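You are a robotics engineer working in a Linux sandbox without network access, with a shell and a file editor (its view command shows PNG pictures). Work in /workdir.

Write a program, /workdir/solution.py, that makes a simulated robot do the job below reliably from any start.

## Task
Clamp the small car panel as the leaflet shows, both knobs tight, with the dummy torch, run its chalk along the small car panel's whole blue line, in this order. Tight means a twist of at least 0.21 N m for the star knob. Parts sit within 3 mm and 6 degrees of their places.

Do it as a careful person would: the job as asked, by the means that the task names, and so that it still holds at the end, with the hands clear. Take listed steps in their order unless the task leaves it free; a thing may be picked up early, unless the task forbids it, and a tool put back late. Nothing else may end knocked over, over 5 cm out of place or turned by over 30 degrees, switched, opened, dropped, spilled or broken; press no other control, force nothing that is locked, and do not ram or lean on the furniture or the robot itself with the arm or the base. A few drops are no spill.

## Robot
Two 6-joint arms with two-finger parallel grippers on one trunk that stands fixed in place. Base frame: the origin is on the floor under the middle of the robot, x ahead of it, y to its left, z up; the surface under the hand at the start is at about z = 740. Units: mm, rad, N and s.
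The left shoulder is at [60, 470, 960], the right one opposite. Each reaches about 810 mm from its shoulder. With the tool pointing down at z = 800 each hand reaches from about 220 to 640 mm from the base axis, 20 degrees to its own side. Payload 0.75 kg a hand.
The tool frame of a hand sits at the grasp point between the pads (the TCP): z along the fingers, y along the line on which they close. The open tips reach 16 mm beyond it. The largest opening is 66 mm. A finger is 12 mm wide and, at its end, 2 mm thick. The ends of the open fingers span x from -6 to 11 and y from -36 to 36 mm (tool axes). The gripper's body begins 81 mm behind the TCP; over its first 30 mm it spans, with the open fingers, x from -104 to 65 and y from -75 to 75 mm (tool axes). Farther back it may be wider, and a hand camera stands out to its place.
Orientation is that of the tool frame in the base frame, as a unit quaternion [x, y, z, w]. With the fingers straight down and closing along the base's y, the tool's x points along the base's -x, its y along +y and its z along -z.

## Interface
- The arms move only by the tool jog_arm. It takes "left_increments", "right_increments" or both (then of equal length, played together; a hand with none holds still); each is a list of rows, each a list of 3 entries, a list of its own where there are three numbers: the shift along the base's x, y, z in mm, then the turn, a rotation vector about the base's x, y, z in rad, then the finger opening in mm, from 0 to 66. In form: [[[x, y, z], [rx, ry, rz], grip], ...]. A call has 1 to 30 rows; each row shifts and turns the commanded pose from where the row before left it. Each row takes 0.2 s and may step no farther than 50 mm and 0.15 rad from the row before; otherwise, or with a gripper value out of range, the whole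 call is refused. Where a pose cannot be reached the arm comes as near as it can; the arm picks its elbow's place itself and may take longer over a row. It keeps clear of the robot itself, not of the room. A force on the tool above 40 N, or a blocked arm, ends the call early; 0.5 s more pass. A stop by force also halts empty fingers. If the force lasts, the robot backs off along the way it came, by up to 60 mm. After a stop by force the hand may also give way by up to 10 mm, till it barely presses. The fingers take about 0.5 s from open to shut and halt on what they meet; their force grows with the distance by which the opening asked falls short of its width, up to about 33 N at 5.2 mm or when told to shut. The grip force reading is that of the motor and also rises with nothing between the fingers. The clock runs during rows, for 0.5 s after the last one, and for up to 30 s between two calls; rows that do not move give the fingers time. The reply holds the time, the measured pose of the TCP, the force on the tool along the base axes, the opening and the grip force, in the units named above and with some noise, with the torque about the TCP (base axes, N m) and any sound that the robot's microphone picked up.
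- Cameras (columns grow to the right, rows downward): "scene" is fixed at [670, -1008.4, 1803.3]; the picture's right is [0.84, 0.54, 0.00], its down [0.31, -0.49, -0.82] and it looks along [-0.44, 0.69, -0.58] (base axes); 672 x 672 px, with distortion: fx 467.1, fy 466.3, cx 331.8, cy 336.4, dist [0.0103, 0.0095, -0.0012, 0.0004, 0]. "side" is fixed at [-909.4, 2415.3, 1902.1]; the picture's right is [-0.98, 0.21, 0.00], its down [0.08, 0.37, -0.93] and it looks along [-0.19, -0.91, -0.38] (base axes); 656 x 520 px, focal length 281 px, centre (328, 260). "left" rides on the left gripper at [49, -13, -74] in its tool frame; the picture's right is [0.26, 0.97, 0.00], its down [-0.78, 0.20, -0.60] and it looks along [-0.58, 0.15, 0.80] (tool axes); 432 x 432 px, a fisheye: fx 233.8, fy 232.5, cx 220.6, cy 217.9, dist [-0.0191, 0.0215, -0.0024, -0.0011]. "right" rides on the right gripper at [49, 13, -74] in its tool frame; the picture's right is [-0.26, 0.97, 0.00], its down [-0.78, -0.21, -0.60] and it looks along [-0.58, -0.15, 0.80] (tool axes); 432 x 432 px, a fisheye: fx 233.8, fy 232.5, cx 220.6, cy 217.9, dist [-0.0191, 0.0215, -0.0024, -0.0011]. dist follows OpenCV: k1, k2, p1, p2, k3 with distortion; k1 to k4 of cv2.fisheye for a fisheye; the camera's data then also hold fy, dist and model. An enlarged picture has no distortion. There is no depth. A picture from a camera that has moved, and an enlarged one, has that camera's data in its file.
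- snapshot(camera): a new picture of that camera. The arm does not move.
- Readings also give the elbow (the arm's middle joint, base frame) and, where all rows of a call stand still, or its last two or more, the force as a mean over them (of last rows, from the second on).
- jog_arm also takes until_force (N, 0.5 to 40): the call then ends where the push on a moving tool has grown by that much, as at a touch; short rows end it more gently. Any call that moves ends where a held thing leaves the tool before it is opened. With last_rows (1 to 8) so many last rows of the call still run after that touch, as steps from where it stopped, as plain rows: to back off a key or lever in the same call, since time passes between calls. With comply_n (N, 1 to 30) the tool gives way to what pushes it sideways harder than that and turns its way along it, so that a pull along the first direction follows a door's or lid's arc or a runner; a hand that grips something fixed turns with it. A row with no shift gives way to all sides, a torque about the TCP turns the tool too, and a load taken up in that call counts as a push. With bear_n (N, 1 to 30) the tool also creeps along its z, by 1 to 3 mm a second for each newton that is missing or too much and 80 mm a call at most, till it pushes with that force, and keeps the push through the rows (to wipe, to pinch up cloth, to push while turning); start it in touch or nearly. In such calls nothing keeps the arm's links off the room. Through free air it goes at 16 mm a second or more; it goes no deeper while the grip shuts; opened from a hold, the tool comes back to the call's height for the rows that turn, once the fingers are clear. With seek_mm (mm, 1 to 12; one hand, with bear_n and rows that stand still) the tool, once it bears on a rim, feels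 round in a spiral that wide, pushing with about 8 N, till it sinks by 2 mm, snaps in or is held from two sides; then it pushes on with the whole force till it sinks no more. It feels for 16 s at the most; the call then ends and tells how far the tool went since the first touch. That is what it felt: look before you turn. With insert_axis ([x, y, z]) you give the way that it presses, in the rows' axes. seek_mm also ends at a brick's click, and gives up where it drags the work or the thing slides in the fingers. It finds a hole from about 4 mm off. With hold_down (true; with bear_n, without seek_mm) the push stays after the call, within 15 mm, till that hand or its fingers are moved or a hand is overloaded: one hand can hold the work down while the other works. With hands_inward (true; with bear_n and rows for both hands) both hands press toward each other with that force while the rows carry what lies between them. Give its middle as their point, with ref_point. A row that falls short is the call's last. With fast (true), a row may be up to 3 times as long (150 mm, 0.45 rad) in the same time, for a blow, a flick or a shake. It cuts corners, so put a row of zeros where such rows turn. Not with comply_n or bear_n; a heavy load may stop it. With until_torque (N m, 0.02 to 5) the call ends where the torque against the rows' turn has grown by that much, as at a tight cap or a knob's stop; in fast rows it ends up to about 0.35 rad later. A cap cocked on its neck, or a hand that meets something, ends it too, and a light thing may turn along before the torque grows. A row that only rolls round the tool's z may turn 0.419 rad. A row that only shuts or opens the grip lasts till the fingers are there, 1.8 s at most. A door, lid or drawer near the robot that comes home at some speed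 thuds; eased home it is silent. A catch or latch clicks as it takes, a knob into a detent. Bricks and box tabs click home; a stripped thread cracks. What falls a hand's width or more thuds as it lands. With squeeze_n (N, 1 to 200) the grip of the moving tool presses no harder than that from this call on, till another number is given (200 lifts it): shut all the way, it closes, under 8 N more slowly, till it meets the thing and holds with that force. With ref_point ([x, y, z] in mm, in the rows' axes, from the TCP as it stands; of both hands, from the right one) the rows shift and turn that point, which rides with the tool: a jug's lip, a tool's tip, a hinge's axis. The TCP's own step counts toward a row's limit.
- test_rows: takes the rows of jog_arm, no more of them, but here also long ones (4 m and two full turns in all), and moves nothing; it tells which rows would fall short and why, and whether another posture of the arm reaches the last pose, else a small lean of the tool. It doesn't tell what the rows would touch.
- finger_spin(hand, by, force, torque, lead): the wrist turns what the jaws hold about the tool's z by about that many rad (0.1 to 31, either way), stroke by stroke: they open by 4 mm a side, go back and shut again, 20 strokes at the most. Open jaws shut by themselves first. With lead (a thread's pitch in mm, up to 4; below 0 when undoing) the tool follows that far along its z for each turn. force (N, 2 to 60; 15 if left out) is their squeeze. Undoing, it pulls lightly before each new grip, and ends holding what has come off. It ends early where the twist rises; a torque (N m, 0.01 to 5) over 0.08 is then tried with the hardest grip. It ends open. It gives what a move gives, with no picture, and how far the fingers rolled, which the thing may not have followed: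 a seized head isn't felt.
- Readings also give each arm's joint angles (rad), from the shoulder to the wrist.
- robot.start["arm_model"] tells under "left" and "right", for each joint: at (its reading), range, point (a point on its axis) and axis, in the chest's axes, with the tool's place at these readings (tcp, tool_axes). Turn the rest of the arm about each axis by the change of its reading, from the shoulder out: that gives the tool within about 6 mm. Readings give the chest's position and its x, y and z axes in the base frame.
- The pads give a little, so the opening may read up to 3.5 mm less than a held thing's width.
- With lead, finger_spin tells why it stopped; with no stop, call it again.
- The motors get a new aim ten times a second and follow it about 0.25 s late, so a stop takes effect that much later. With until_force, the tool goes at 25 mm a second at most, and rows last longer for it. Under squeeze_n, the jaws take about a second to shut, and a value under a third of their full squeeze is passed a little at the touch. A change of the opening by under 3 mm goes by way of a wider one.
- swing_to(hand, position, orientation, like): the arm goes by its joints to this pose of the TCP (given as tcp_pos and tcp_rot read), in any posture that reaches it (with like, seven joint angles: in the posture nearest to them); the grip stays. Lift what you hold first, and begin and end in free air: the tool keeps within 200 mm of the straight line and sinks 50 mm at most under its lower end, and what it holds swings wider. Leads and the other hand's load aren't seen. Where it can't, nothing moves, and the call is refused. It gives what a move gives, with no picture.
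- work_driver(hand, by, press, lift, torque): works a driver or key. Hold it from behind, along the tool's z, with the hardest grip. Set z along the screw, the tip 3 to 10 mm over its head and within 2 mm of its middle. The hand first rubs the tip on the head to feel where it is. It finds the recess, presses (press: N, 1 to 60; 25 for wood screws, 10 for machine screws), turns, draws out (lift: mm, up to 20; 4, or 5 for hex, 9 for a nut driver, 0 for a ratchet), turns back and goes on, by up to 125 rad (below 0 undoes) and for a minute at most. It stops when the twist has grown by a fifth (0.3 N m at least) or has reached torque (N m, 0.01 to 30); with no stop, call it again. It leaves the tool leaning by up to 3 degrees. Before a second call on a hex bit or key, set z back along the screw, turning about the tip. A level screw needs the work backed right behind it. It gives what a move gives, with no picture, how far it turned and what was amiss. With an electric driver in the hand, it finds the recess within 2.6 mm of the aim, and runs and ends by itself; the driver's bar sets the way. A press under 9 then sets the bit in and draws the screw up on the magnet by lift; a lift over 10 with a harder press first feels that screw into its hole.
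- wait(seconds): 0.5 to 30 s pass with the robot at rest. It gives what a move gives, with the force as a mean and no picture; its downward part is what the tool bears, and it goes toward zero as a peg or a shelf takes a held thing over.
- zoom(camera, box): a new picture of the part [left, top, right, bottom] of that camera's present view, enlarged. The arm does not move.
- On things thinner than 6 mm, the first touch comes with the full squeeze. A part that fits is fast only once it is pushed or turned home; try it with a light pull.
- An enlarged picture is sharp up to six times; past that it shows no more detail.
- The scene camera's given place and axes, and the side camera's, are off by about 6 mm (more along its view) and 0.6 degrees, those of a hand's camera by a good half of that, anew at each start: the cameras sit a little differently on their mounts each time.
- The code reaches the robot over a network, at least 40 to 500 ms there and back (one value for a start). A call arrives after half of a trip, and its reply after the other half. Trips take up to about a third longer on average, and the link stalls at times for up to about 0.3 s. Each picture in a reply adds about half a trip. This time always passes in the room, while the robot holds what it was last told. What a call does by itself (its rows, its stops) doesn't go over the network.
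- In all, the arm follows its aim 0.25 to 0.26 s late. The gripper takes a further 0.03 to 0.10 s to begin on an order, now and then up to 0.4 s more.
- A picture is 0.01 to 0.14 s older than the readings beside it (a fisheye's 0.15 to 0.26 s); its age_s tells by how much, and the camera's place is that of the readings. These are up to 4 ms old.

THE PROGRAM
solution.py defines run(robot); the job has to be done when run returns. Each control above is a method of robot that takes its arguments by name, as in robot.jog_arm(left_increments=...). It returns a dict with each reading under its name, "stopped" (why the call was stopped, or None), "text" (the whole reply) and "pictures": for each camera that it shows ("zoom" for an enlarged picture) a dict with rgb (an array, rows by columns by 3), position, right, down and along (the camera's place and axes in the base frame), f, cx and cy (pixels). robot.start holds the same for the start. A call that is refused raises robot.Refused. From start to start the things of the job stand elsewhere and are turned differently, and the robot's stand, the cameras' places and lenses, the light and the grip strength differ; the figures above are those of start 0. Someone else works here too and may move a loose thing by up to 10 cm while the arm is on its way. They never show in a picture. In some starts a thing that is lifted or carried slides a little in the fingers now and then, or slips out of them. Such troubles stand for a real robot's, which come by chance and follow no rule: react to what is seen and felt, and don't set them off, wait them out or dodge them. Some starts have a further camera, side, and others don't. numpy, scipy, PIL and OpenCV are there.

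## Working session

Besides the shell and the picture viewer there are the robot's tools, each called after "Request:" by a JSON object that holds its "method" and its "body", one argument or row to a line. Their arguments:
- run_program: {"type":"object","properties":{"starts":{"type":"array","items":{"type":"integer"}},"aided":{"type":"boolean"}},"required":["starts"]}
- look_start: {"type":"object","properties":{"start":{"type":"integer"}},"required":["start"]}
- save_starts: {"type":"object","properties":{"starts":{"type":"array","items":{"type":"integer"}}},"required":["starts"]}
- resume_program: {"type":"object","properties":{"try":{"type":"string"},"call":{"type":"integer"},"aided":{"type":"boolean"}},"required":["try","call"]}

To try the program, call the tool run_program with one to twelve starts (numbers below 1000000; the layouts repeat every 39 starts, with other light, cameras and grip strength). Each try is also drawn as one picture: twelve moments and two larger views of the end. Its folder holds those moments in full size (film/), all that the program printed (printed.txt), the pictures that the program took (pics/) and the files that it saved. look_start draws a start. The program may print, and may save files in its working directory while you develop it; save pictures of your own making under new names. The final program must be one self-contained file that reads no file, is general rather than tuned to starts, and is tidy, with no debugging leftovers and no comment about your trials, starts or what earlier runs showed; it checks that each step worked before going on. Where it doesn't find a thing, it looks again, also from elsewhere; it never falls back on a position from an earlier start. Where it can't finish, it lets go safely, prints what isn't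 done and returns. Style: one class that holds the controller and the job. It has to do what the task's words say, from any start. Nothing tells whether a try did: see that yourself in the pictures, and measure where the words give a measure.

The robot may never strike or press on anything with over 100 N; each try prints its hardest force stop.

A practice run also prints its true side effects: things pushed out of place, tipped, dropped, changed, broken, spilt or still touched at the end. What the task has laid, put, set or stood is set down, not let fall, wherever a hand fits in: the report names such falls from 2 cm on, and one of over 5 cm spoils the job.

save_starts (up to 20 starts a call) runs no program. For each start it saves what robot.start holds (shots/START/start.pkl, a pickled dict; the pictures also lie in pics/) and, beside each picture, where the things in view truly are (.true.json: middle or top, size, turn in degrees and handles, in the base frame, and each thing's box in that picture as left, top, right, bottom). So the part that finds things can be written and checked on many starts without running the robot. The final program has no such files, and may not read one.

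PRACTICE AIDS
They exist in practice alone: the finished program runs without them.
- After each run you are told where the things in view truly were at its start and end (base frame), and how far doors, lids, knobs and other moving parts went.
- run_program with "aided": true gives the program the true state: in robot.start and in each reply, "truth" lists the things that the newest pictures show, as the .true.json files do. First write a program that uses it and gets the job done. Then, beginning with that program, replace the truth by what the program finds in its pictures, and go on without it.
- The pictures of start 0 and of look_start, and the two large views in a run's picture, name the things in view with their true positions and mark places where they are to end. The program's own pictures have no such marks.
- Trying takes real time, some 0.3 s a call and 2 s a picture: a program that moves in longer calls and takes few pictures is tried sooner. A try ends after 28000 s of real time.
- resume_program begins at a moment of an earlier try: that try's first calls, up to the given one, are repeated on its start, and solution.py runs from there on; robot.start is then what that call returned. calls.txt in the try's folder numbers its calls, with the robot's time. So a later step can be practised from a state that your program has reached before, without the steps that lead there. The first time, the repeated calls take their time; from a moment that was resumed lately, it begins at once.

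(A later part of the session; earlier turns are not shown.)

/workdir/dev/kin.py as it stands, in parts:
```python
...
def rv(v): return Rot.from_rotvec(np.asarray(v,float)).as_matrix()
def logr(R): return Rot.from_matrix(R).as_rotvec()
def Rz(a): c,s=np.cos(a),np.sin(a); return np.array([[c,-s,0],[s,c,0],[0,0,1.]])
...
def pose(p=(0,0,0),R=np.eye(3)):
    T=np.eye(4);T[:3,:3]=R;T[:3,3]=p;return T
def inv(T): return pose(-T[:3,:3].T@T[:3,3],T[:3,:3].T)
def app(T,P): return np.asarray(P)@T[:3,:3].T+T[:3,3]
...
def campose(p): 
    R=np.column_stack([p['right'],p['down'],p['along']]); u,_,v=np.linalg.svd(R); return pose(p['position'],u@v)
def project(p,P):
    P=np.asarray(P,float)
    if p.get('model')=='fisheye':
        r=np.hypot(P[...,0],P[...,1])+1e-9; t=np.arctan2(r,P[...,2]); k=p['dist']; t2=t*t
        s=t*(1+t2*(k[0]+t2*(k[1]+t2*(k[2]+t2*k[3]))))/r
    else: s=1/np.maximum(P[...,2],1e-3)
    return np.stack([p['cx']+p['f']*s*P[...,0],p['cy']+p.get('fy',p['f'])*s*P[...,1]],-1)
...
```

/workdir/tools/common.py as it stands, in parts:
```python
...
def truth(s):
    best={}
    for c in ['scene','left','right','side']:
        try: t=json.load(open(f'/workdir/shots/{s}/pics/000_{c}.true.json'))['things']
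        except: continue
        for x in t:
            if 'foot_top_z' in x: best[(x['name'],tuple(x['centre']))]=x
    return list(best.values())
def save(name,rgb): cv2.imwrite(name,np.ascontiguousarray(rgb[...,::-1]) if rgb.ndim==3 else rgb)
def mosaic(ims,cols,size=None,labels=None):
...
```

View /workdir/tmp/a.png

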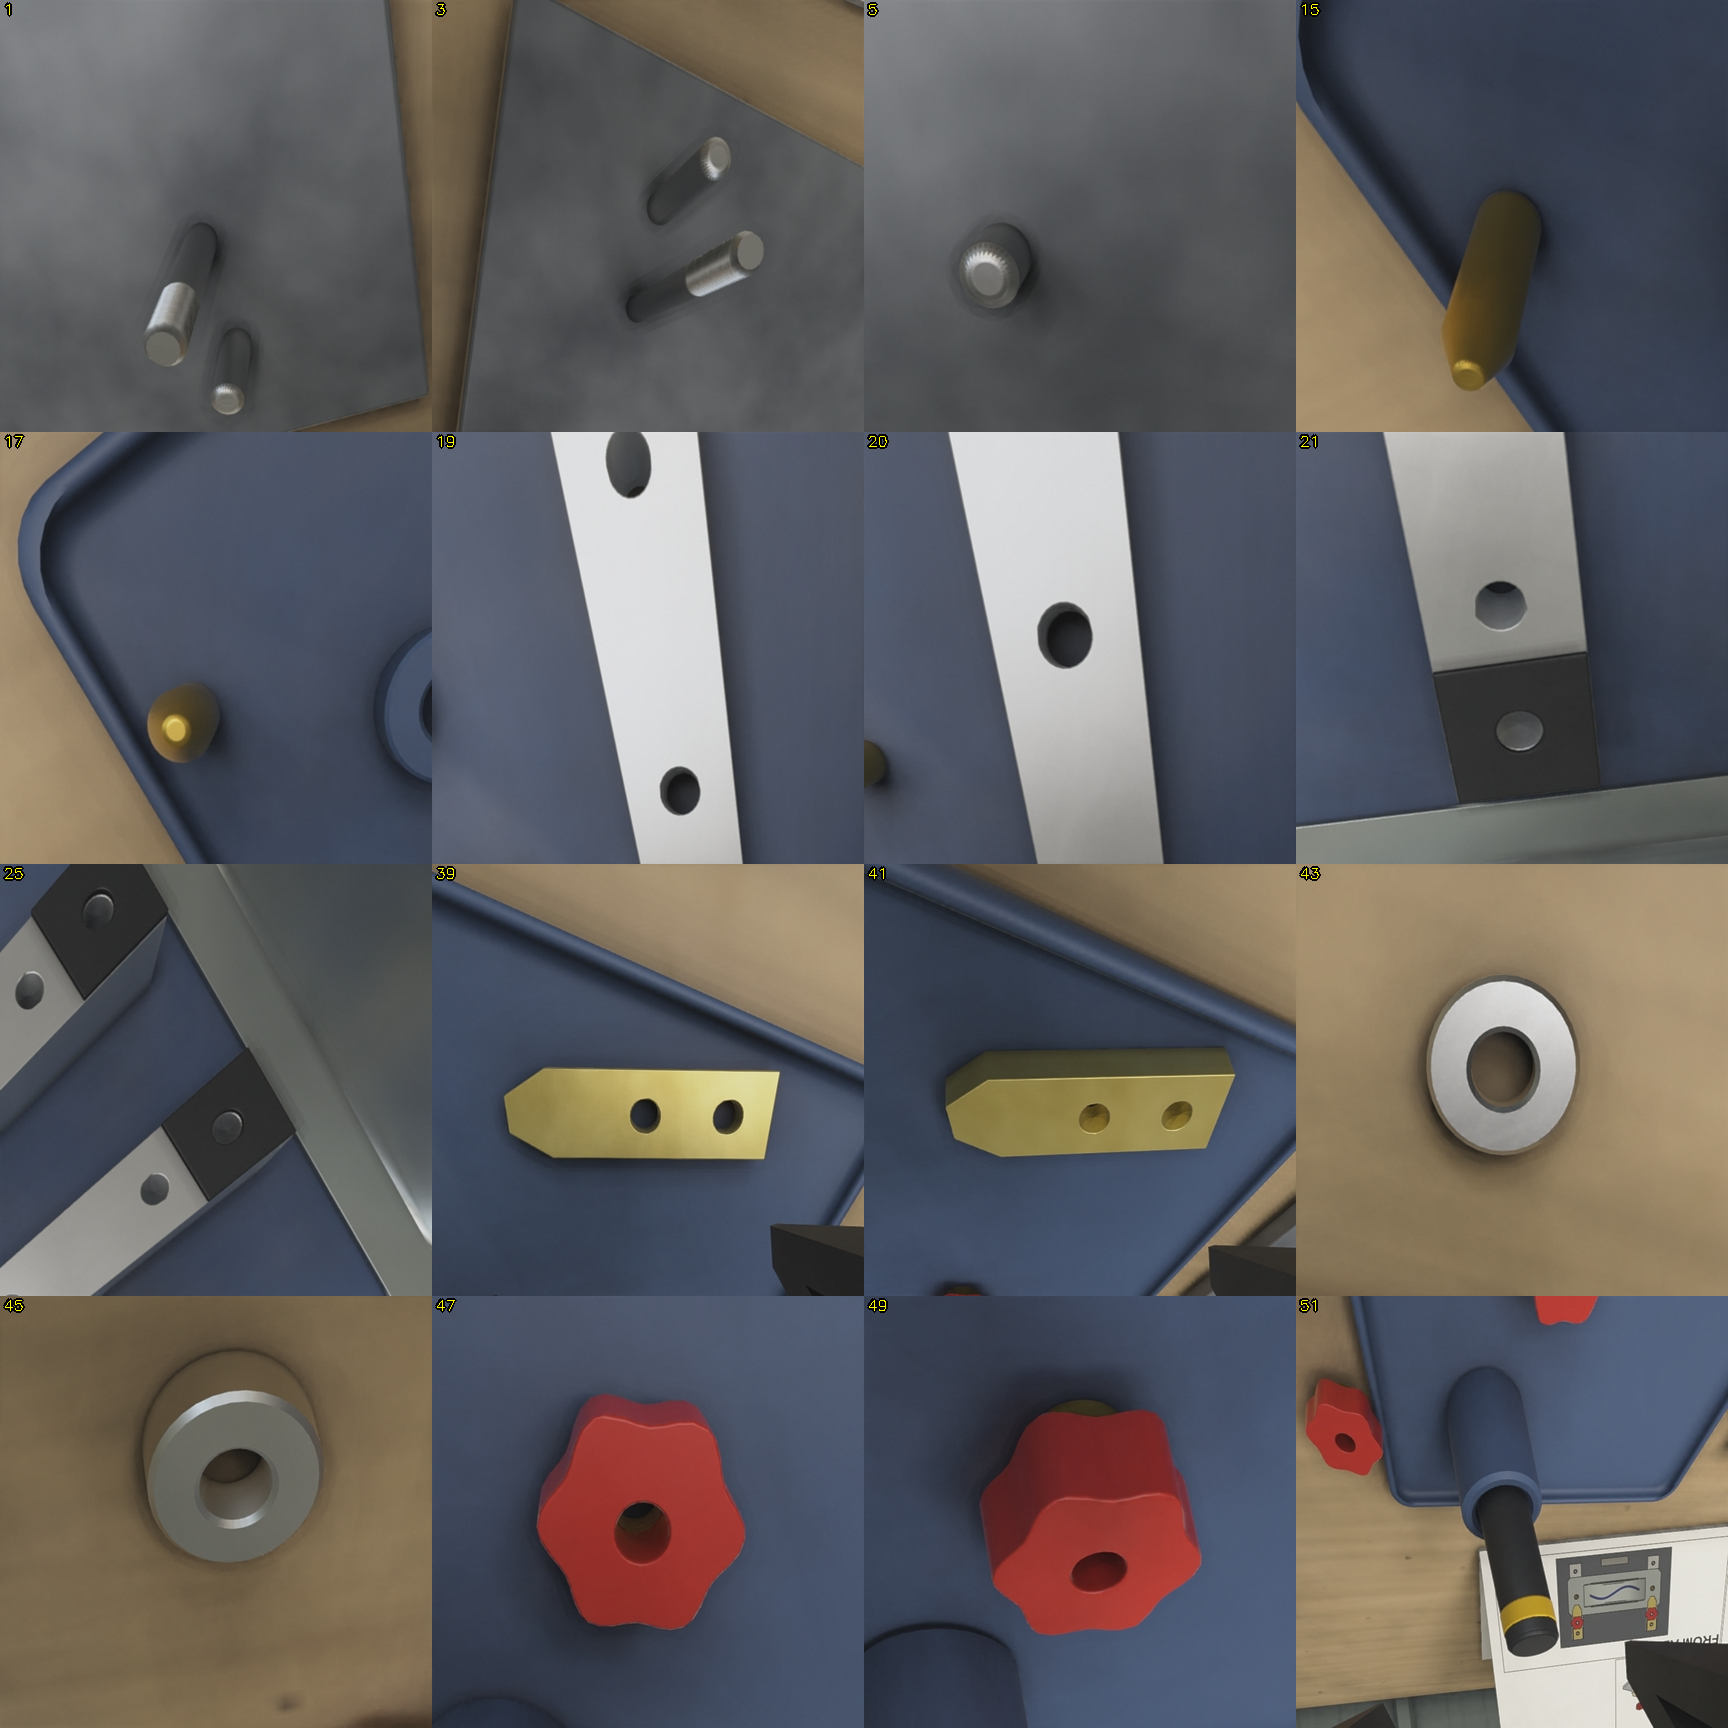

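View /workdir/tmp/b.png

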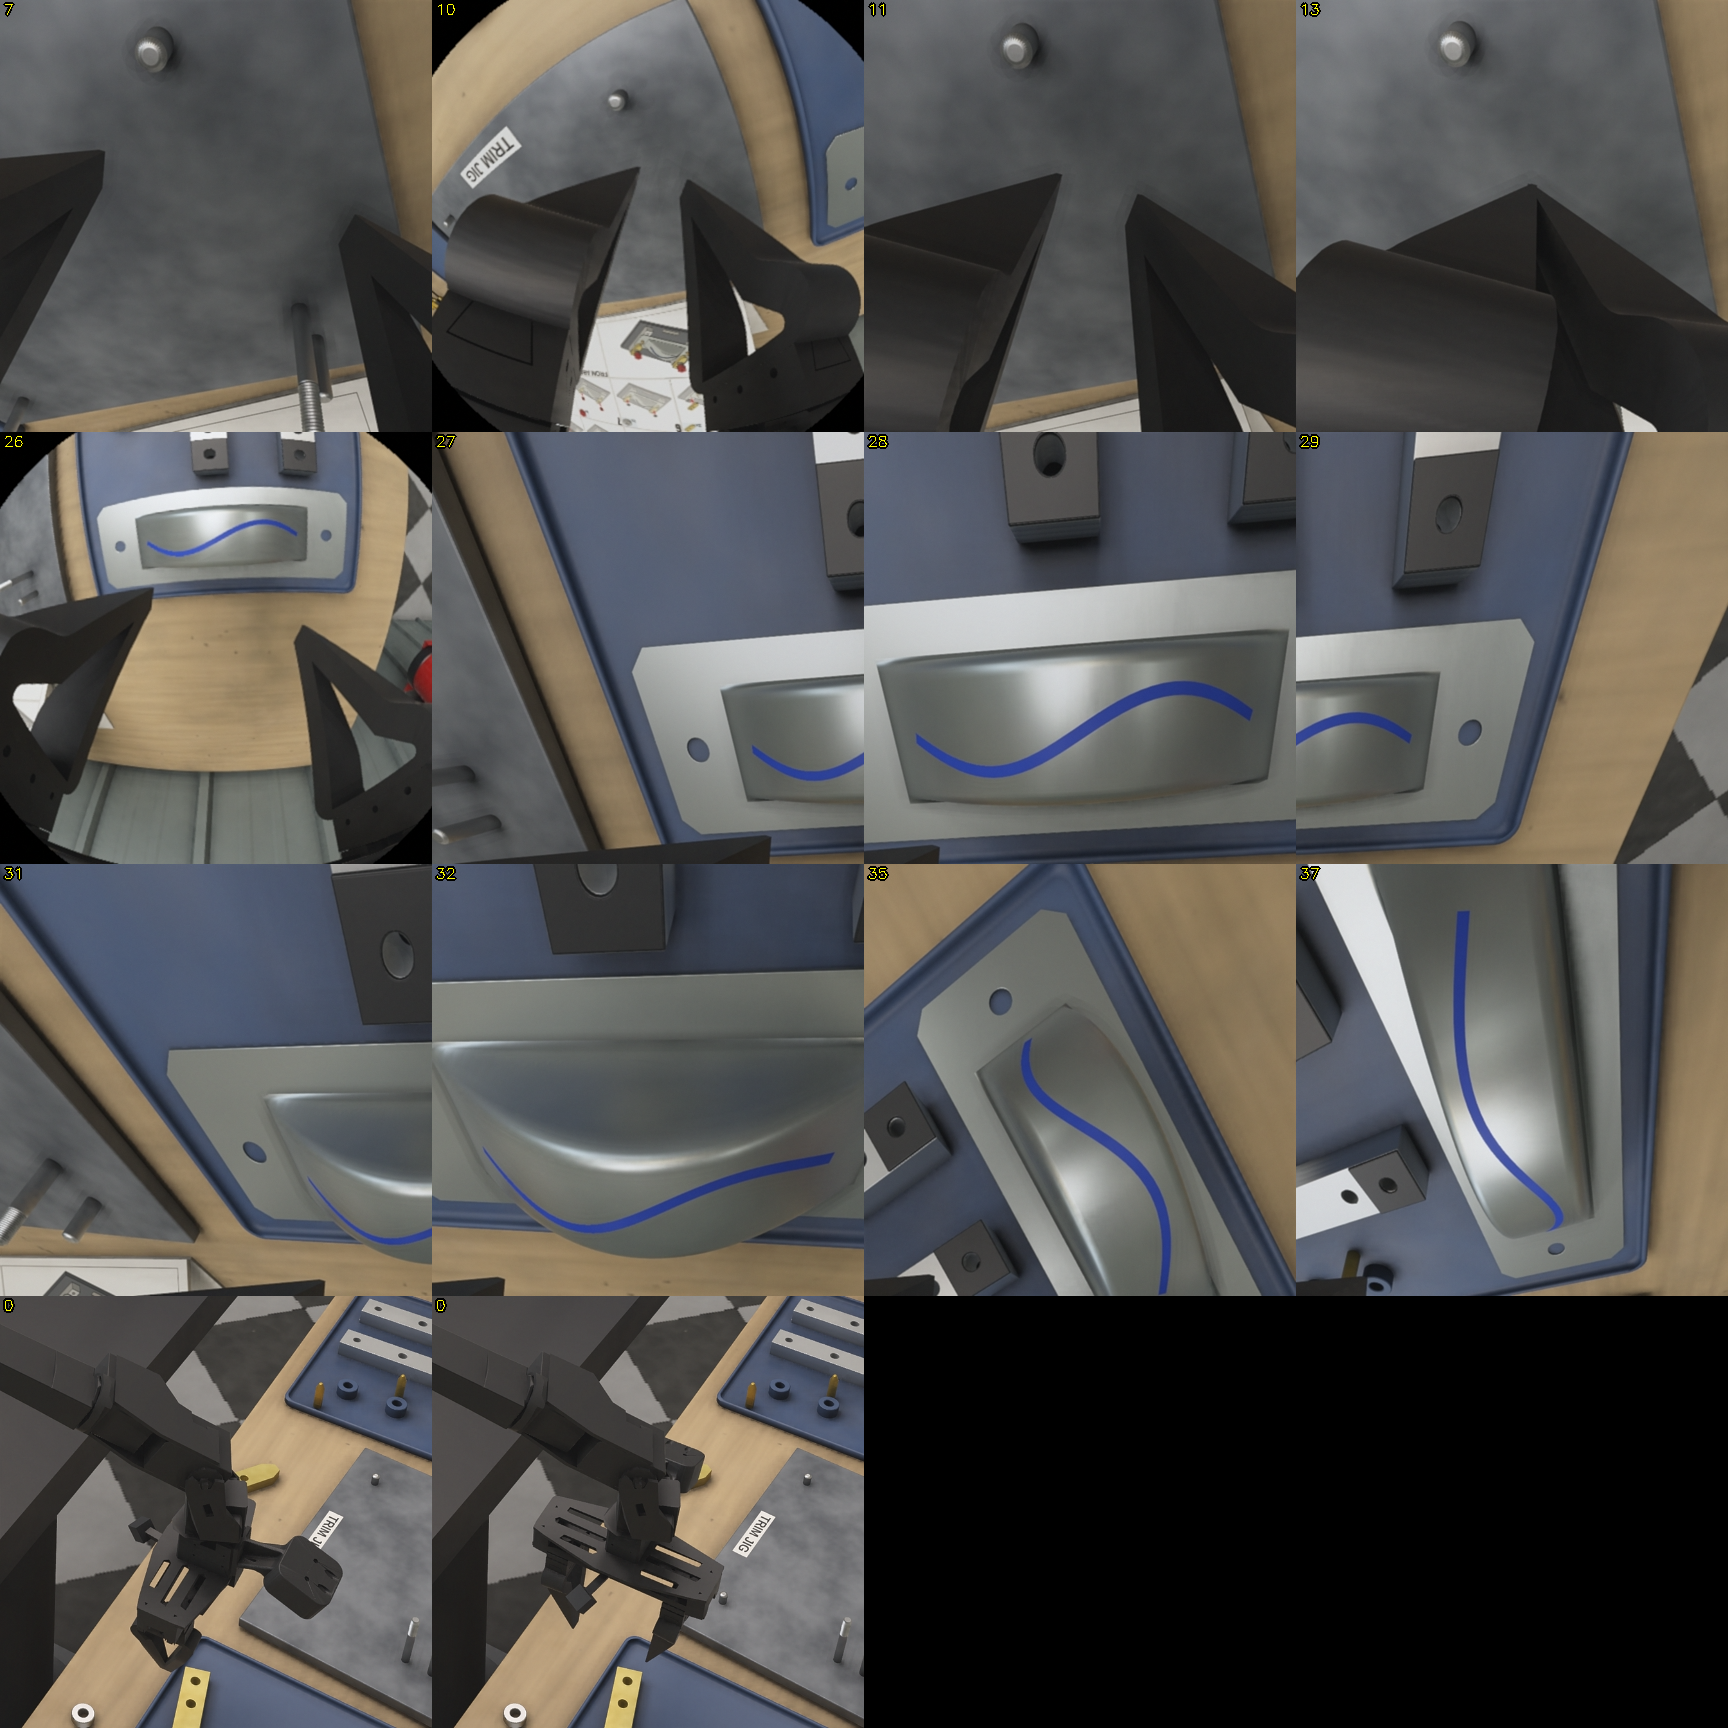

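Request:
{"method": "run_program", "body": {
  "starts": [0],
  "aided": true
}}

```text
start 0: the program ran to its end; ended at 25 s after 27 calls; force stops 0; side effects: none; picture: runs/007_start0/film.png
truly, at the start (base frame, mm): trim jig middle [505.0, -5.0, 777.0], turned -94.0 degrees; jig rail middle [409.0, 393.0, 756.0], turned -90.0 degrees; locating pin middle [411.0, 263.0, 763.0], turned 70.0 degrees; jig rail middle [408.0, 318.0, 756.0], turned -90.0 degrees; locating pin middle [335.0, 198.0, 763.0], turned -71.0 degrees; small car panel middle [556.0, 322.0, 771.0], turned -90.0 degrees; jig strap middle [396.0, -266.0, 751.0], turned 17.0 degrees; jig strap middle [315.0, 37.0, 746.0], turned 146.0 degrees; thrust collar middle [313.0, -321.0, 744.0], turned 66.0 degrees; thrust collar middle [511.0, -417.0, 744.0], turned -10.0 degrees; star knob middle [519.0, -294.0, 756.0], turned -26.0 degrees; star knob middle [582.0, -387.0, 752.0], turned 77.0 degrees; dummy torch middle [581.0, -318.0, 810.0], turned -90.0 degrees; blue clamp tray middle [497.0, -277.0, 772.0], turned -90.0 degrees; blue panel tray middle [456.0, 322.0, 749.0], turned -90.0 degrees
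truly, at the end (base frame, mm): trim jig middle [505.0, -5.0, 777.0], turned -94.0 degrees; jig rail middle [409.0, 393.0, 756.0], turned -90.0 degrees; locating pin middle [411.0, 263.0, 763.0], turned 70.0 degrees; jig rail middle [408.0, 318.0, 756.0], turned -90.0 degrees; locating pin middle [335.0, 198.0, 763.0], turned -71.0 degrees; small car panel middle [556.0, 322.0, 771.0], turned -90.0 degrees; jig strap middle [396.0, -266.0, 751.0], turned 17.0 degrees; jig strap middle [315.0, 37.0, 746.0], turned 146.0 degrees; thrust collar middle [313.0, -321.0, 744.0], turned 66.0 degrees; thrust collar middle [511.0, -417.0, 744.0], turned -10.0 degrees; star knob middle [519.0, -294.0, 756.0], turned -26.0 degrees; star knob middle [582.0, -387.0, 752.0], turned 77.0 degrees; dummy torch middle [581.0, -318.0, 810.0], turned -90.0 degrees; blue clamp tray middle [497.0, -277.0, 772.0], turned -90.0 degrees; jig leaflet middle [758.0, -100.0, 873.0], turned -86.0 degrees; blue panel tray middle [456.0, 322.0, 749.0], turned -90.0 degrees
```

```bash
cd /workdir; python3 - <<'EOF'
import sys; sys.path.insert(0,'tools')
from common import *
L=pickle.load(open('runs/007_start0/log.pkl','rb'))
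I=list(range(1,13))
save('tmp/a.png',mosaic([L[i]['rgb'][::-1,::-1] for i in I],4,labels=I))
EOF
```

```text
(no output)
```

View /workdir/tmp/a.png

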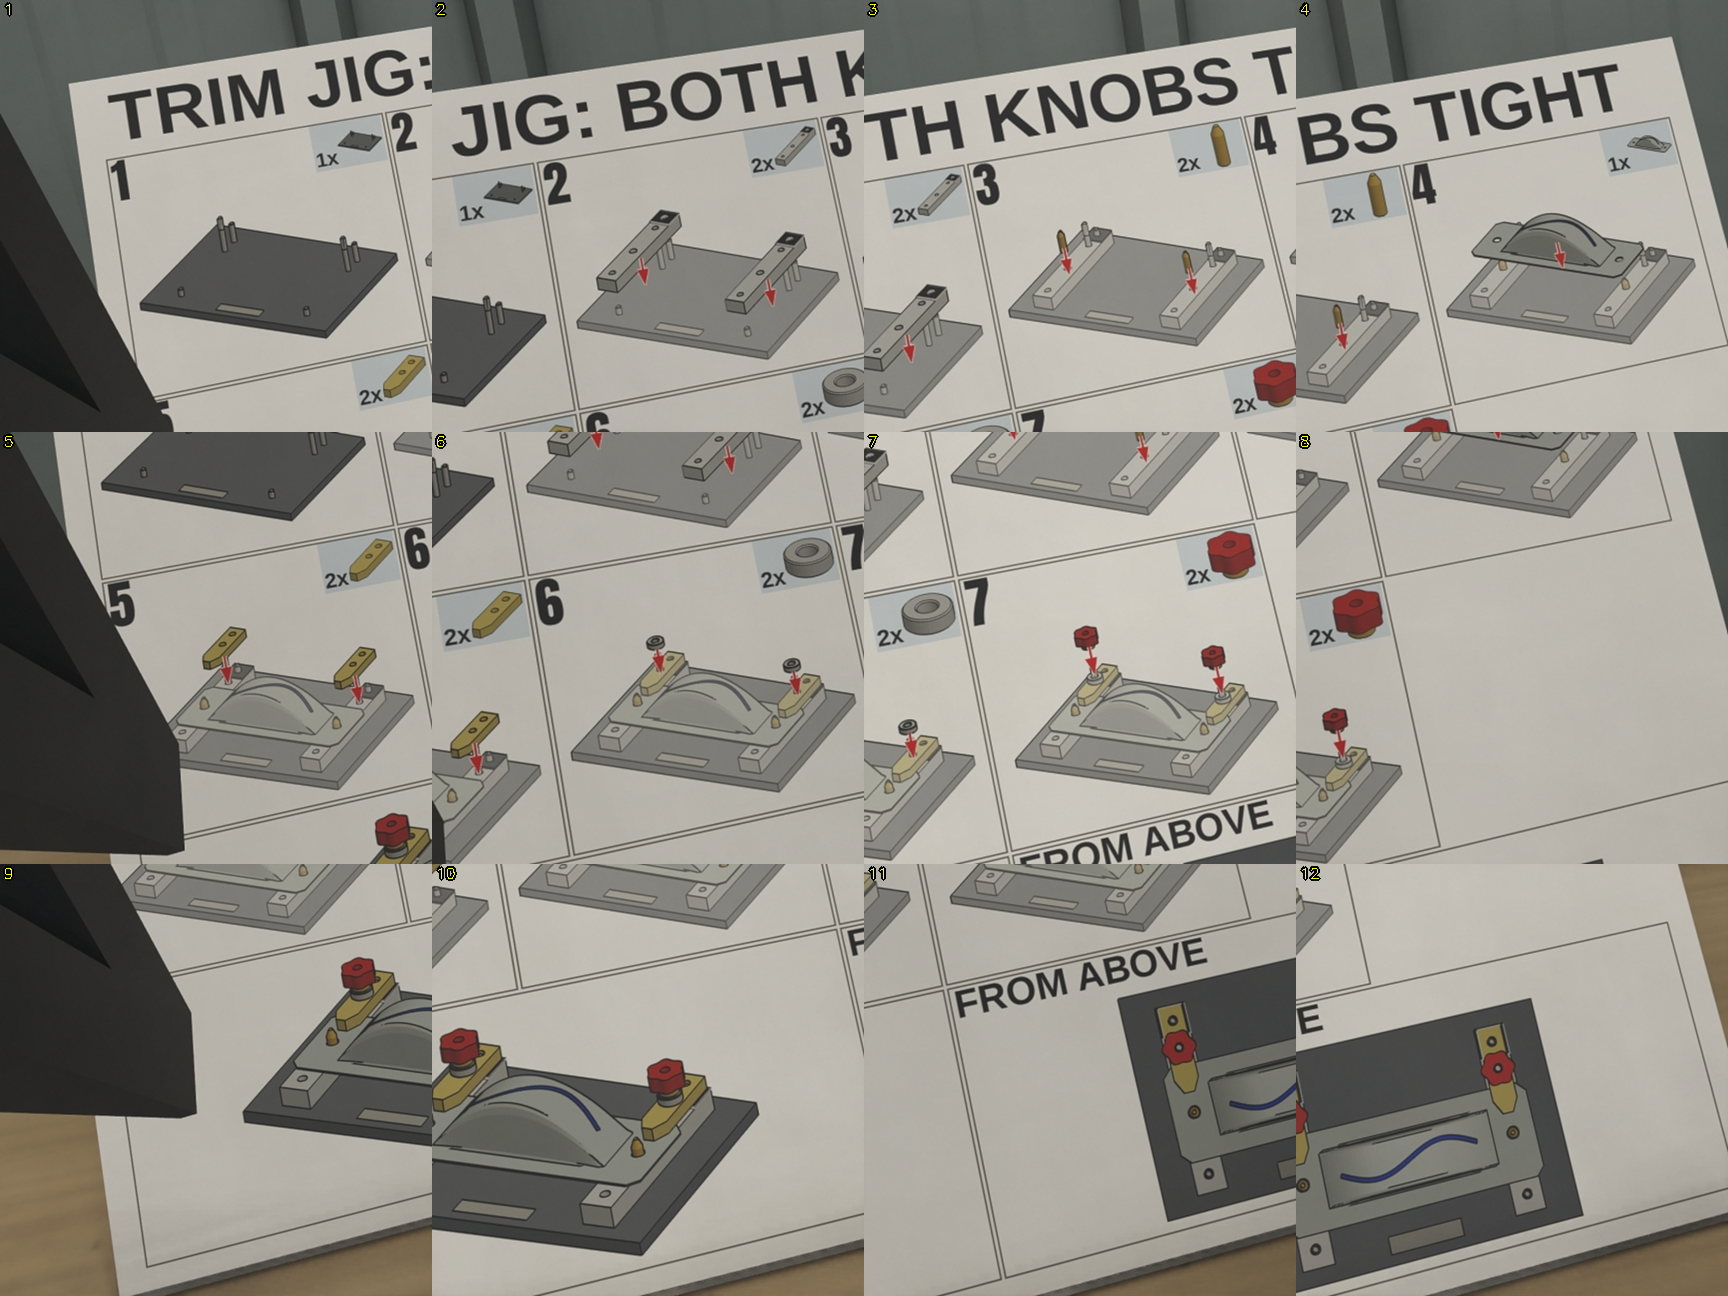

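```bash
cd /workdir; cat > dev/vis.py <<'EOF'
from kin import *
import cv2
from scipy.spatial import ConvexHull
def skew(v): return np.array([[0,-v[2],v[1]],[v[2],0,-v[0]],[-v[1],v[0],0]])
def twist(x): return pose(x[:3],rv(x[3:]))
def untwist(T): return np.r_[T[:3,3],logr(T[:3,:3])]
def spread(shift,turn,frame=np.eye(4)):
    R,p=frame[:3,:3],frame[:3,3]
    A=np.block([[R,skew(p)@R],[np.zeros((3,3)),R]])
    return A@np.diag(np.r_[np.ones(3)*shift,np.ones(3)*turn]**2)@A.T
def circle(x,y,r,n=32):
    a=np.arange(n)*2*np.pi/n; return np.c_[x+r*np.cos(a),y+r*np.sin(a)]
def rect(x0,x1,y0,y1): return np.array([[x0,y0],[x1,y0],[x1,y1],[x0,y1]],float)
def lift(o,z): return np.c_[o,np.full(len(o),z)]
class Shape:
    def __init__(s): s.seg=[]; s.cones=[]; s.solids=[]
    def path(s,P,n=1,closed=False):
        P=np.asarray(P,float)
        if closed: P=np.vstack([P,P[:1]])
        ns=np.broadcast_to(n,len(P)-1)
        for a,b,k in zip(P,P[1:],ns):
            t=np.linspace(a,b,k+1); s.seg+=list(np.stack([t[:-1],t[1:]],1))
        return s
    def ring(s,x,y,z,r,n=32): return s.path(lift(circle(x,y,r/np.cos(np.pi/n),n),z),closed=True)
    def cone(s,x,y,z0,z1,r0,r1,n=10):
        s.cones.append((x,y,z0,z1,r0,r1,n)); return s.solid(np.vstack([lift(circle(x,y,r0,12),z0),lift(circle(x,y,r1,12),z1)]))
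    def solid(s,P):
        s.solids.append(np.unique(ConvexHull(P).equations.round(5),axis=0)); return s
    def prism(s,o,z0,z1,n=1,nv=0,bottom=True):
        s.path(lift(o,z1),n,True)
        if bottom: s.path(lift(o,z0),n,True)
        if nv:
            for c in o: s.path([[*c,z0],[*c,z1]],nv)
        return s.solid(np.vstack([lift(o,z0),lift(o,z1)]))
    def edges(s,eye):
        seg=[np.array(s.seg)] if s.seg else []
        for x,y,z0,z1,r0,r1,n in s.cones:
            d=eye[:2]-[x,y]; a=np.arctan2(d[1],d[0]); re=r0+(r1-r0)*(eye[2]-z0)/(z1-z0)
            b=np.arccos(np.clip(re/np.hypot(*d),-1,1))
            for c in (a-b,a+b):
                t=np.linspace([x+r0*np.cos(c),y+r0*np.sin(c),z0],[x+r1*np.cos(c),y+r1*np.sin(c),z1],n+1)
                if abs(re)>np.hypot(*d): t[:]=t[0]
                seg.append(np.stack([t[:-1],t[1:]],1))
        return np.concatenate(seg)
def hidden(solids,eye,P,grow=-0.1):
    out=np.zeros(len(P),bool)
    for E in solids:
        a=E[:,:3]@eye+E[:,3]-grow; d=(P-eye)@E[:,:3].T
        t=-a/np.where(np.abs(d)<1e-9,1e-9,d)
        out|=np.maximum(np.where(d<0,t,0).max(1),0)<np.minimum(np.where(d>=0,t,1).min(1),1)
    return out
PX={'fisheye':0.0,None:0.0}
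def proj(p,P): return project(p,P)-PX[p.get('model')]
FINGER=[]
def fingers_hide(p,Pc,grow=1.0):
    M=p.get('mount')
    if M is None: M=inv(p['tcp'])@campose(p)
    P=app(M,Pc); out=np.zeros(len(P),bool)
    for sg in (1,-1):
        f=lambda Q:Q*[1,sg,1]-[0,p['width']/2,0]
        out|=hidden(FINGER,f(M[:3,3]),f(P),grow)
    return out
def visible(p,shape,T,others=()):
    eye=inv(T)[:3,3]; S=shape.edges(eye); P=S.mean(1); Pc=app(T,P)
    u=proj(p,Pc); t=proj(p,app(T,S[:,1]))-proj(p,app(T,S[:,0])); ln=np.linalg.norm(t,axis=1)
    ok=(u>4).all(1)&(u<427).all(1)&(ln>1e-3)&(Pc[:,2]>5)
    if p.get('model')=='fisheye': ok&=np.hypot(u[:,0]-p['cx'],u[:,1]-p['cy'])<232
    I=np.flatnonzero(ok)
    I=I[~hidden(shape.solids,eye,P[I])&~fingers_hide(p,Pc[I])]
    for sh,To in others: I=I[~hidden(sh.solids,inv(To)[:3,3],app(inv(To),Pc[I]),0.7)]
    n=np.c_[-t[I,1],t[I,0]]/ln[I,None]
    return I,P[I],u[I],n,np.minimum(ln[I]/3,1)
def image(p):
    if 'img' not in p: p['img']=cv2.GaussianBlur(p['rgb'].astype(np.float32),(0,0),0.8)
    return p['img']
def profiles(p,u,n,R):
    """edge peaks along the normals: offsets and strengths"""
    k=np.arange(-R-2,R+3); t=np.c_[n[:,1],-n[:,0]]; v=0
    for a in (-1,0,1):
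        xy=(u[:,None]+a*t[:,None]+k[None,:,None]*n[:,None]).astype(np.float32)
        v=v+cv2.remap(image(p),xy[...,0],xy[...,1],cv2.INTER_CUBIC,borderMode=cv2.BORDER_REPLICATE)/3
    g=np.linalg.norm(v[:,2:]-v[:,:-2],axis=2)/2
    a,b,c=g[:,:-2],g[:,1:-1],g[:,2:]
    peak=(b>=a)&(b>c)
    off=k[2:-2]+np.where(peak,0.5*(a-c)/np.minimum(a-2*b+c,-1e-6),0)
    return off,np.where(peak,b*b/(b*b+36),0)*(b>2)
def match(off,st,d,sig):
    e=off-d[:,None]; sc=st*np.exp(-0.5*(e/sig)**2); j=sc.argmax(1); i=np.arange(len(j))
    return e[i,j],sc[i,j]
def jac(p,T,P,n):
    u=proj(p,app(T,P))
    G=np.stack([((proj(p,app(T,P+0.01*e))-u)*n).sum(1)*100 for e in np.eye(3)],1)
    return u,np.c_[G,np.cross(P,G)]
def refine(pics,shape,T0,cov,T=None,sigs=(8,5,3,2,1.3,1),others=()):
    T=T0.copy() if T is None else T; info=np.linalg.inv(cov)
    for sig in sigs:
        D=[]
        for p in pics:
            I,P,u,n,w=visible(p,shape,T,others)
            if len(I): D.append((p,P,u,n,w)+profiles(p,u,n,int(2.5*sig+1)))
        for it in range(3):
            H=info.copy(); g=-info@untwist(inv(T0)@T); tot=got=0
            for p,P,u0,n,w,off,st in D:
                u,J=jac(p,T,P,n); e,sc=match(off,st,((u-u0)*n).sum(1),sig)
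                W=w*sc/(0.7*sig)**2; H+=J.T@(W[:,None]*J); g+=J.T@(W*e); tot+=w.sum(); got+=(w*sc).sum()
            T=T@twist(np.linalg.solve(H,g))
    return T,got/max(tot,1e-9),np.linalg.inv(H)
def shift_search(p,shape,T,R,step=2):
    I,P,u,n,w=visible(p,shape,T)
    if 'grad' not in p:
        im=cv2.GaussianBlur(image(p),(0,0),1.0); gx=cv2.Sobel(im,-1,1,0)/8; gy=cv2.Sobel(im,-1,0,1)/8
        m=(gx*gx+gy*gy).sum(2); p['grad']=np.dstack([(gx*gx-gy*gy).sum(2),2*(gx*gy).sum(2)])/(m+25)[...,None]
    k=np.arange(-R,R+1,step); d=np.stack(np.meshgrid(k,k),-1).reshape(-1,2)
    sub=slice(None,None,max(1,len(u)//300)); u,n,w=u[sub],n[sub],w[sub]
    xy=(u[None]+d[:,None]).astype(np.float32); v=cv2.remap(p['grad'],xy[...,0],xy[...,1],cv2.INTER_LINEAR)
    sc=(v*np.c_[n[:,0]**2-n[:,1]**2,2*n[:,0]*n[:,1]]).sum(2)@w/w.sum()
    return d[sc.argmax()],sc.max()
def draw(p,items,scale=2,box=None):
    im=cv2.resize(p['rgb'],None,fx=scale,fy=scale,interpolation=cv2.INTER_CUBIC)
    for k,(shape,T) in enumerate(items):
        I,P,u,n,w=visible(p,shape,T,[x for j,x in enumerate(items) if j!=k])
        for x,y in (u+0.5)*scale-0.5: cv2.circle(im,(int(round(x*16)),int(round(y*16))),10,[(0,255,0),(255,0,255),(0,255,255)][k%3],-1,cv2.LINE_AA,4)
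    return im
def bundle(make,par,groups,free,iters=4,sig=1.5):
    """groups: list of [pics,T]; refines par and poses"""
    for it in range(iters):
        sh=make(**par); alt=[make(**{**par,k:par[k]+0.02}) for k in free]
        H=np.eye(len(free))*0.5; g=np.zeros(len(free)); qs=[]
        for G in groups:
            G[1],q,_=refine(G[0],sh,G[1],spread(20,0.2),sigs=(sig*1.5,sig)); T=G[1]; qs.append(q); A=[];E=[];W=[]
            for p in G[0]:
                I,P,u,n,w=visible(p,sh,T)
                if not len(I): continue
                off,st=profiles(p,u,n,int(2.5*sig+1)); e,sc=match(off,st,np.zeros(len(u)),sig)
                _,J=jac(p,T,P,n); eye=inv(T)[:3,3]
                K=np.stack([((a.edges(eye).mean(1)[I]-P)*J[:,:3]).sum(1)/0.02 for a in alt],1)
                A.append(np.c_[J,K]);E.append(e);W.append(w*sc)
            if not A: continue
            A=np.vstack(A);E=np.concatenate(E);W=np.concatenate(W); N=A.T@(W[:,None]*A); b=A.T@(W*E)
            X=np.linalg.solve(N[:6,:6]+1e-6*np.eye(6),np.c_[N[:6,6:],b[:6]])
            H+=N[6:,6:]-N[6:,:6]@X[:,:-1]; g+=b[6:]-N[6:,:6]@X[:,-1]
        d=np.linalg.solve(H,g)
        for k,x in zip(free,d): par[k]=float(par[k]+x)
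    sd=np.sqrt(np.diag(np.linalg.inv(H)))
    print('q %.2f'%np.mean(qs),' '.join('%s=%.2f(%.2f)'%(k,par[k],s) for k,s in zip(free,sd)))
def ray(p,uv):
    x=(uv[0]+PX[p.get('model')]-p['cx'])/p['f'];y=(uv[1]+PX[p.get('model')]-p['cy'])/p.get('fy',p['f'])
    if p.get('model')=='fisheye':
        r=np.hypot(x,y);t=r;k=p['dist']
        for i in range(8): t=r/(1+t*t*(k[0]+t*t*(k[1]+t*t*(k[2]+t*t*k[3]))))
        return np.array([x/r*np.sin(t),y/r*np.sin(t),np.cos(t)])
    v=np.array([x,y,1]);return v/np.linalg.norm(v)
def onplane(p,T,uv,z):
    C=inv(T);d=C[:3,:3]@ray(p,uv);return C[:3,3]+d*(z-C[2,3])/d[2]
def true_pose(t): return pose([*t['centre'][:2],t['foot_top_z'][0]],Rz(np.radians(t['yaw'])))
EOF
python3 - <<'EOF'
import sys; sys.path[:0]=['tools','dev']
from common import *; from vis import *
L=pickle.load(open('runs/006_start0/log.pkl','rb'))
ims=[]
for i in (6,8,10,12):
    im=(255*(L[i]['rgb']/255.)**0.55).astype(np.uint8)[130:]
    im=cv2.resize(im,None,fx=2,fy=2,interpolation=cv2.INTER_CUBIC); ims.append(im); print(L[i]['width'])
save('tmp/a.png',mosaic(ims,2))
EOF
```

```text
66.2
40.0
20.0
0.2
```

View /workdir/tmp/a.png

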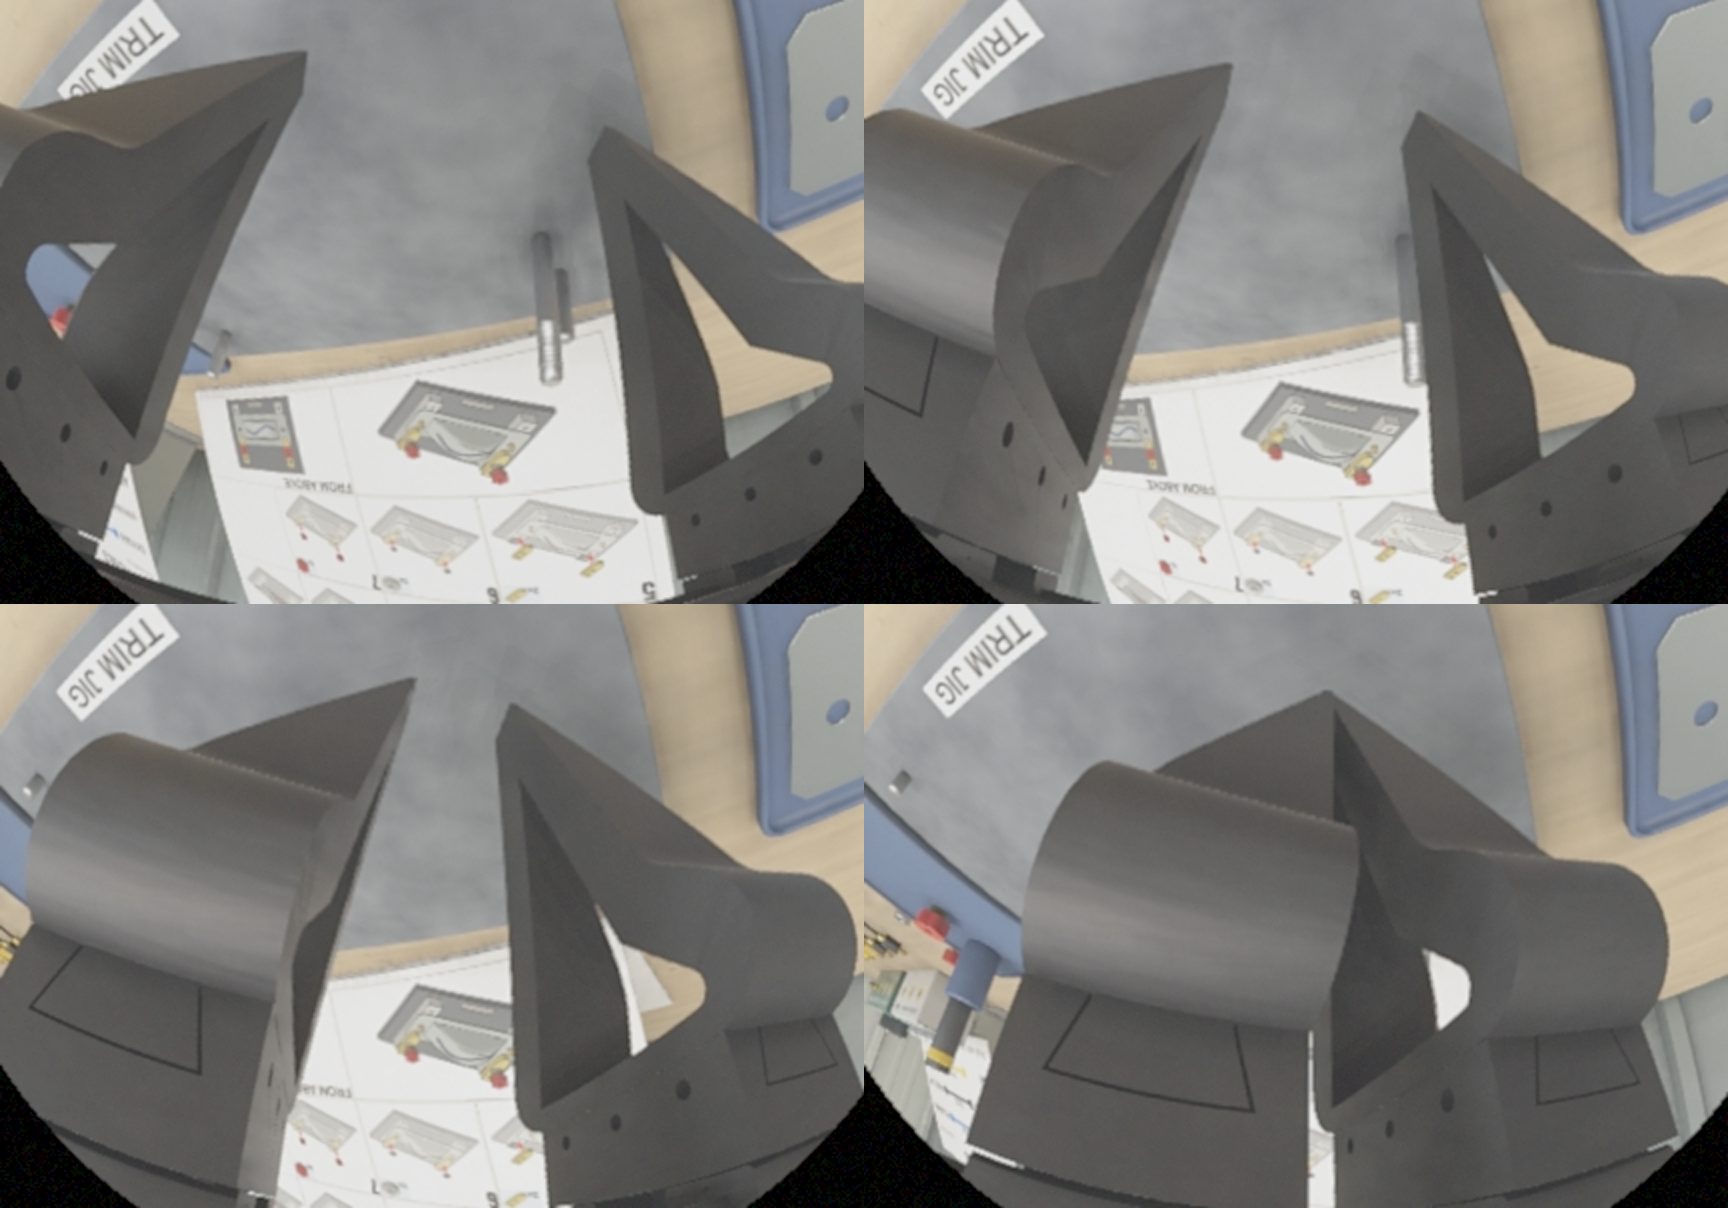

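```bash
cd /workdir; python3 - <<'EOF'
import sys; sys.path[:0]=['tools','dev']
from common import *; from vis import *
from scipy.optimize import least_squares
L=pickle.load(open('runs/006_start0/log.pkl','rb'))
p=L[6]; M=inv(p['tcp'])@campose(p); print(M)
obs={(66.2,-1):dict(A=(307,52),B=(303,93),C=(268,120),D=(136,437),h1=(13,377),h2=(66,432),h3=(104,468),E=(130,148),F=(158,440)),
(66.2,1):dict(A=(604,127),B=(589,160),C=(625,200),D=(663,492),h1=(815,457),h2=(750,494),h3=(695,520),F=(634,490)),
(40,-1):dict(A=(368,64),B=(362,103),C=(335,137),D=(219,463),h1=(144,434),h2=(178,476),h3=(200,500),E=(246,176),G=(108,128),I=(132,358)),
(40,1):dict(A=(555,111),B=(538,150),C=(568,186),D=(601,503),h1=(751,473),h2=(682,509),h3=(628,532),E=(716,269),F=(571,502),G=(790,272)),
(20,-1):dict(A=(416,75),G=(190,146),T=(120,130),S=(28,255),U=(35,320),I=(274,398)),
(20,1):dict(A=(511,99),B=(496,137),C=(520,175),D=(541,507),h1=(683,486),h2=(615,518),h3=(566,538),E=(648,257),G=(745,263),T=(810,271),S=(857,350),U=(835,411),I=(727,426)),
(0.2,1):dict(D=(470,500),h1=(583,497),h2=(525,524),h3=(486,541),E=(558,245),G=(682,253),T=(760,262),S=(804,350),U=(778,419),I=(626,434),V=(813,530)),
(0.2,-1):dict(G=(291,167),T=(238,158),S=(158,310),U=(162,370),I=(440,426),V=(104,541))}
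names=sorted({k for o in obs.values() for k in o})
def res(x):
    Mm=M@twist(np.r_[x[:3],x[3:6]*.01]); P=x[6:].reshape(-1,3); r=[x[:3]/3,x[3:6]/.6]
    for (w,sg),o in obs.items():
        for k,uv in o.items():
            Q=(P[names.index(k)]+[0,w/2,0])*[1,sg,1]
            r.append(project(p,app(inv(Mm),Q))-[uv[0]/2,uv[1]/2+130])
    return np.concatenate(r)
s=least_squares(res,np.r_[np.zeros(6),np.tile([5,0,-30],len(names))],loss='soft_l1')
print(M@twist(np.r_[s.x[:3],s.x[3:6]*.01]),np.std(s.fun))
for n,P in zip(names,s.x[6:].reshape(-1,3)): print(n,P)
EOF
```

```text
[[  0.26  -0.77  -0.58  48.83]
 [  0.97   0.21   0.15 -12.94]
 [  0.    -0.6    0.8  -73.89]
 [  0.     0.     0.     1.  ]]
[[  0.25  -0.77  -0.58  48.82]
 [  0.97   0.21   0.14 -13.77]
 [  0.01  -0.6    0.8  -73.89]
 [  0.     0.     0.     1.  ]] 1.6557316506986095
A [ 9.69 -0.08 12.1 ]
B [ 0.85 -0.62 10.69]
C [ 3.47  1.78 -5.98]
D [-15.3    7.   -58.57]
E [ 21.89   4.81 -43.08]
F [-20.65   5.12 -56.52]
G [ 22.11  21.4  -41.06]
I [ 21.75   6.91 -62.42]
S [ 26.64  24.41 -60.58]
T [ 28.02  23.76 -48.12]
U [ 22.26  24.33 -62.75]
V [ 21.57  24.51 -73.93]
h1 [ 14.36   6.97 -65.18]
h2 [  2.77   6.82 -65.24]
h3 [ -9.1    6.89 -65.25]
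```

```bash
cd /workdir; cat > dev/models.py <<'EOF'
from vis import *
import vis
_f=Shape().solid(np.vstack([lift(rect(-1.5,10,-.5,2),15),lift(rect(-17,22.5,4,22),-42),lift(rect(-23,23,5,25),-60),lift(rect(-23,23,5,25),-90)])).solid(np.vstack([lift(rect(15,23,4.5,22.5),-42),lift(rect(15,29,6,25),-47),lift(rect(15,30,6,25),-55),lift(rect(15,27,6,25),-63)]))
vis.FINGER+=_f.solids
def jig(W=150,D=105,H=15,X=105,yd=-65,ys=55,yp=83,hd=27,hs=73,hp=48,r=4,rs=4,td=2,ts=3.2,cd=3,cs=0.8,lw=35,l0=-97,l1=-77,zt=53,rd=4,tp=2,cp=3):
    s=Shape().prism(rect(-W,W,-D,D),0,H,[100,70,100,70],4)
    s.path(lift(rect(-lw,lw,l0,l1),H),[30,10,30,10],True)
    for x in (-X,X):
        s.cone(x,yd,H,hd-cd,rd,rd,8).ring(x,yd,hd-cd,rd,24).ring(x,yd,hd,td,12).ring(x,yd,H,rd,16)
        s.cone(x,yp,H,hp-cp,r,r,20).ring(x,yp,hp-cp,r,24).ring(x,yp,hp,tp,12).ring(x,yp,H,r,16)
        s.cone(x,ys,H,hs-cs,rs,rs,40).ring(x,ys,hs-cs,rs,24).ring(x,ys,hs,ts,20).ring(x,ys,H,rs,16).ring(x,ys,zt,rs,24)
    return s
import inspect
def defaults(f): return {k:v.default for k,v in inspect.signature(f).parameters.items()}
def lock(p,sh,T0,R=30,cov=None):
    """coarse shift by turning the camera, then refine"""
    best=None
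    c=app(T0,np.zeros(3)); c/=np.linalg.norm(c)
    for roll in (-.08,-.04,0,.04,.08):
        T=pose(R=rv(c*roll))@T0
        for RR in (R,6):
            d,sc=shift_search(p,sh,T,RR); u=visible(p,sh,T)[2].mean(0); a,b=ray(p,u),ray(p,u+d)
            T=pose(R=rv(np.cross(a,b)))@T
        T,q,C=refine([p],sh,T0,spread(10,0.1,inv(T0)) if cov is None else cov,T,sigs=(5,3,2,1.3,1))
        if best is None or q>best[1]: best=(T,q)
    return best
EOF
cat > tools/fitjig.py <<'EOF'
import sys; sys.path[:0]=['tools','dev']
from common import *; from models import *
import time
L=pickle.load(open('runs/005_start0/log.pkl','rb'))
J=true_pose([t for t in L[0]['truth'] if t['name']=='trim jig'][0])
sh=jig(); ims=[];G=[]
for p in L[::3]:
    t=time.time();T0=inv(campose(p))@J
    T,q=lock(p,sh,T0); G.append([[p],T]); print('%.2f'%q,end=' ')
print(time.time()-t)
par=defaults(jig)
bundle(jig,par,G,'H X yd ys yp hd hp lw l0 l1 zt D'.split(),sig=2.5)
bundle(jig,par,G,'H X yd ys yp hd hs hp lw l0 l1 zt D'.split(),sig=1.2)
sh=jig(**par)
save('tmp/a.png',mosaic([draw(g[0][0],[(sh,g[1])]) for g in G[2::12]],2))
EOF
python3 tools/fitjig.py
```

```text
0.62 0.54 0.57 0.52 0.61 0.58 0.56 0.57 0.50 0.57 0.59 0.55 0.63 0.60 0.57 0.56 0.56 0.64 0.58 0.57 0.59 0.62 0.64 0.62 0.3433051109313965
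q 0.82 H=12.73(0.12) X=102.97(0.05) yd=-69.50(0.10) ys=47.89(0.10) yp=74.23(0.12) hd=21.55(0.19) hp=48.13(0.18) lw=35.26(0.09) l0=-95.78(0.09) l1=-78.92(0.09) zt=51.99(0.21) D=105.30(0.07)
q 0.76 H=9.83(0.20) X=102.76(0.05) yd=-70.14(0.12) ys=48.03(0.11) yp=74.09(0.13) hd=17.85(0.27) hs=67.80(0.25) hp=43.11(0.27) lw=35.39(0.09) l0=-95.76(0.09) l1=-78.98(0.09) zt=48.07(0.29) D=105.42(0.08)
```

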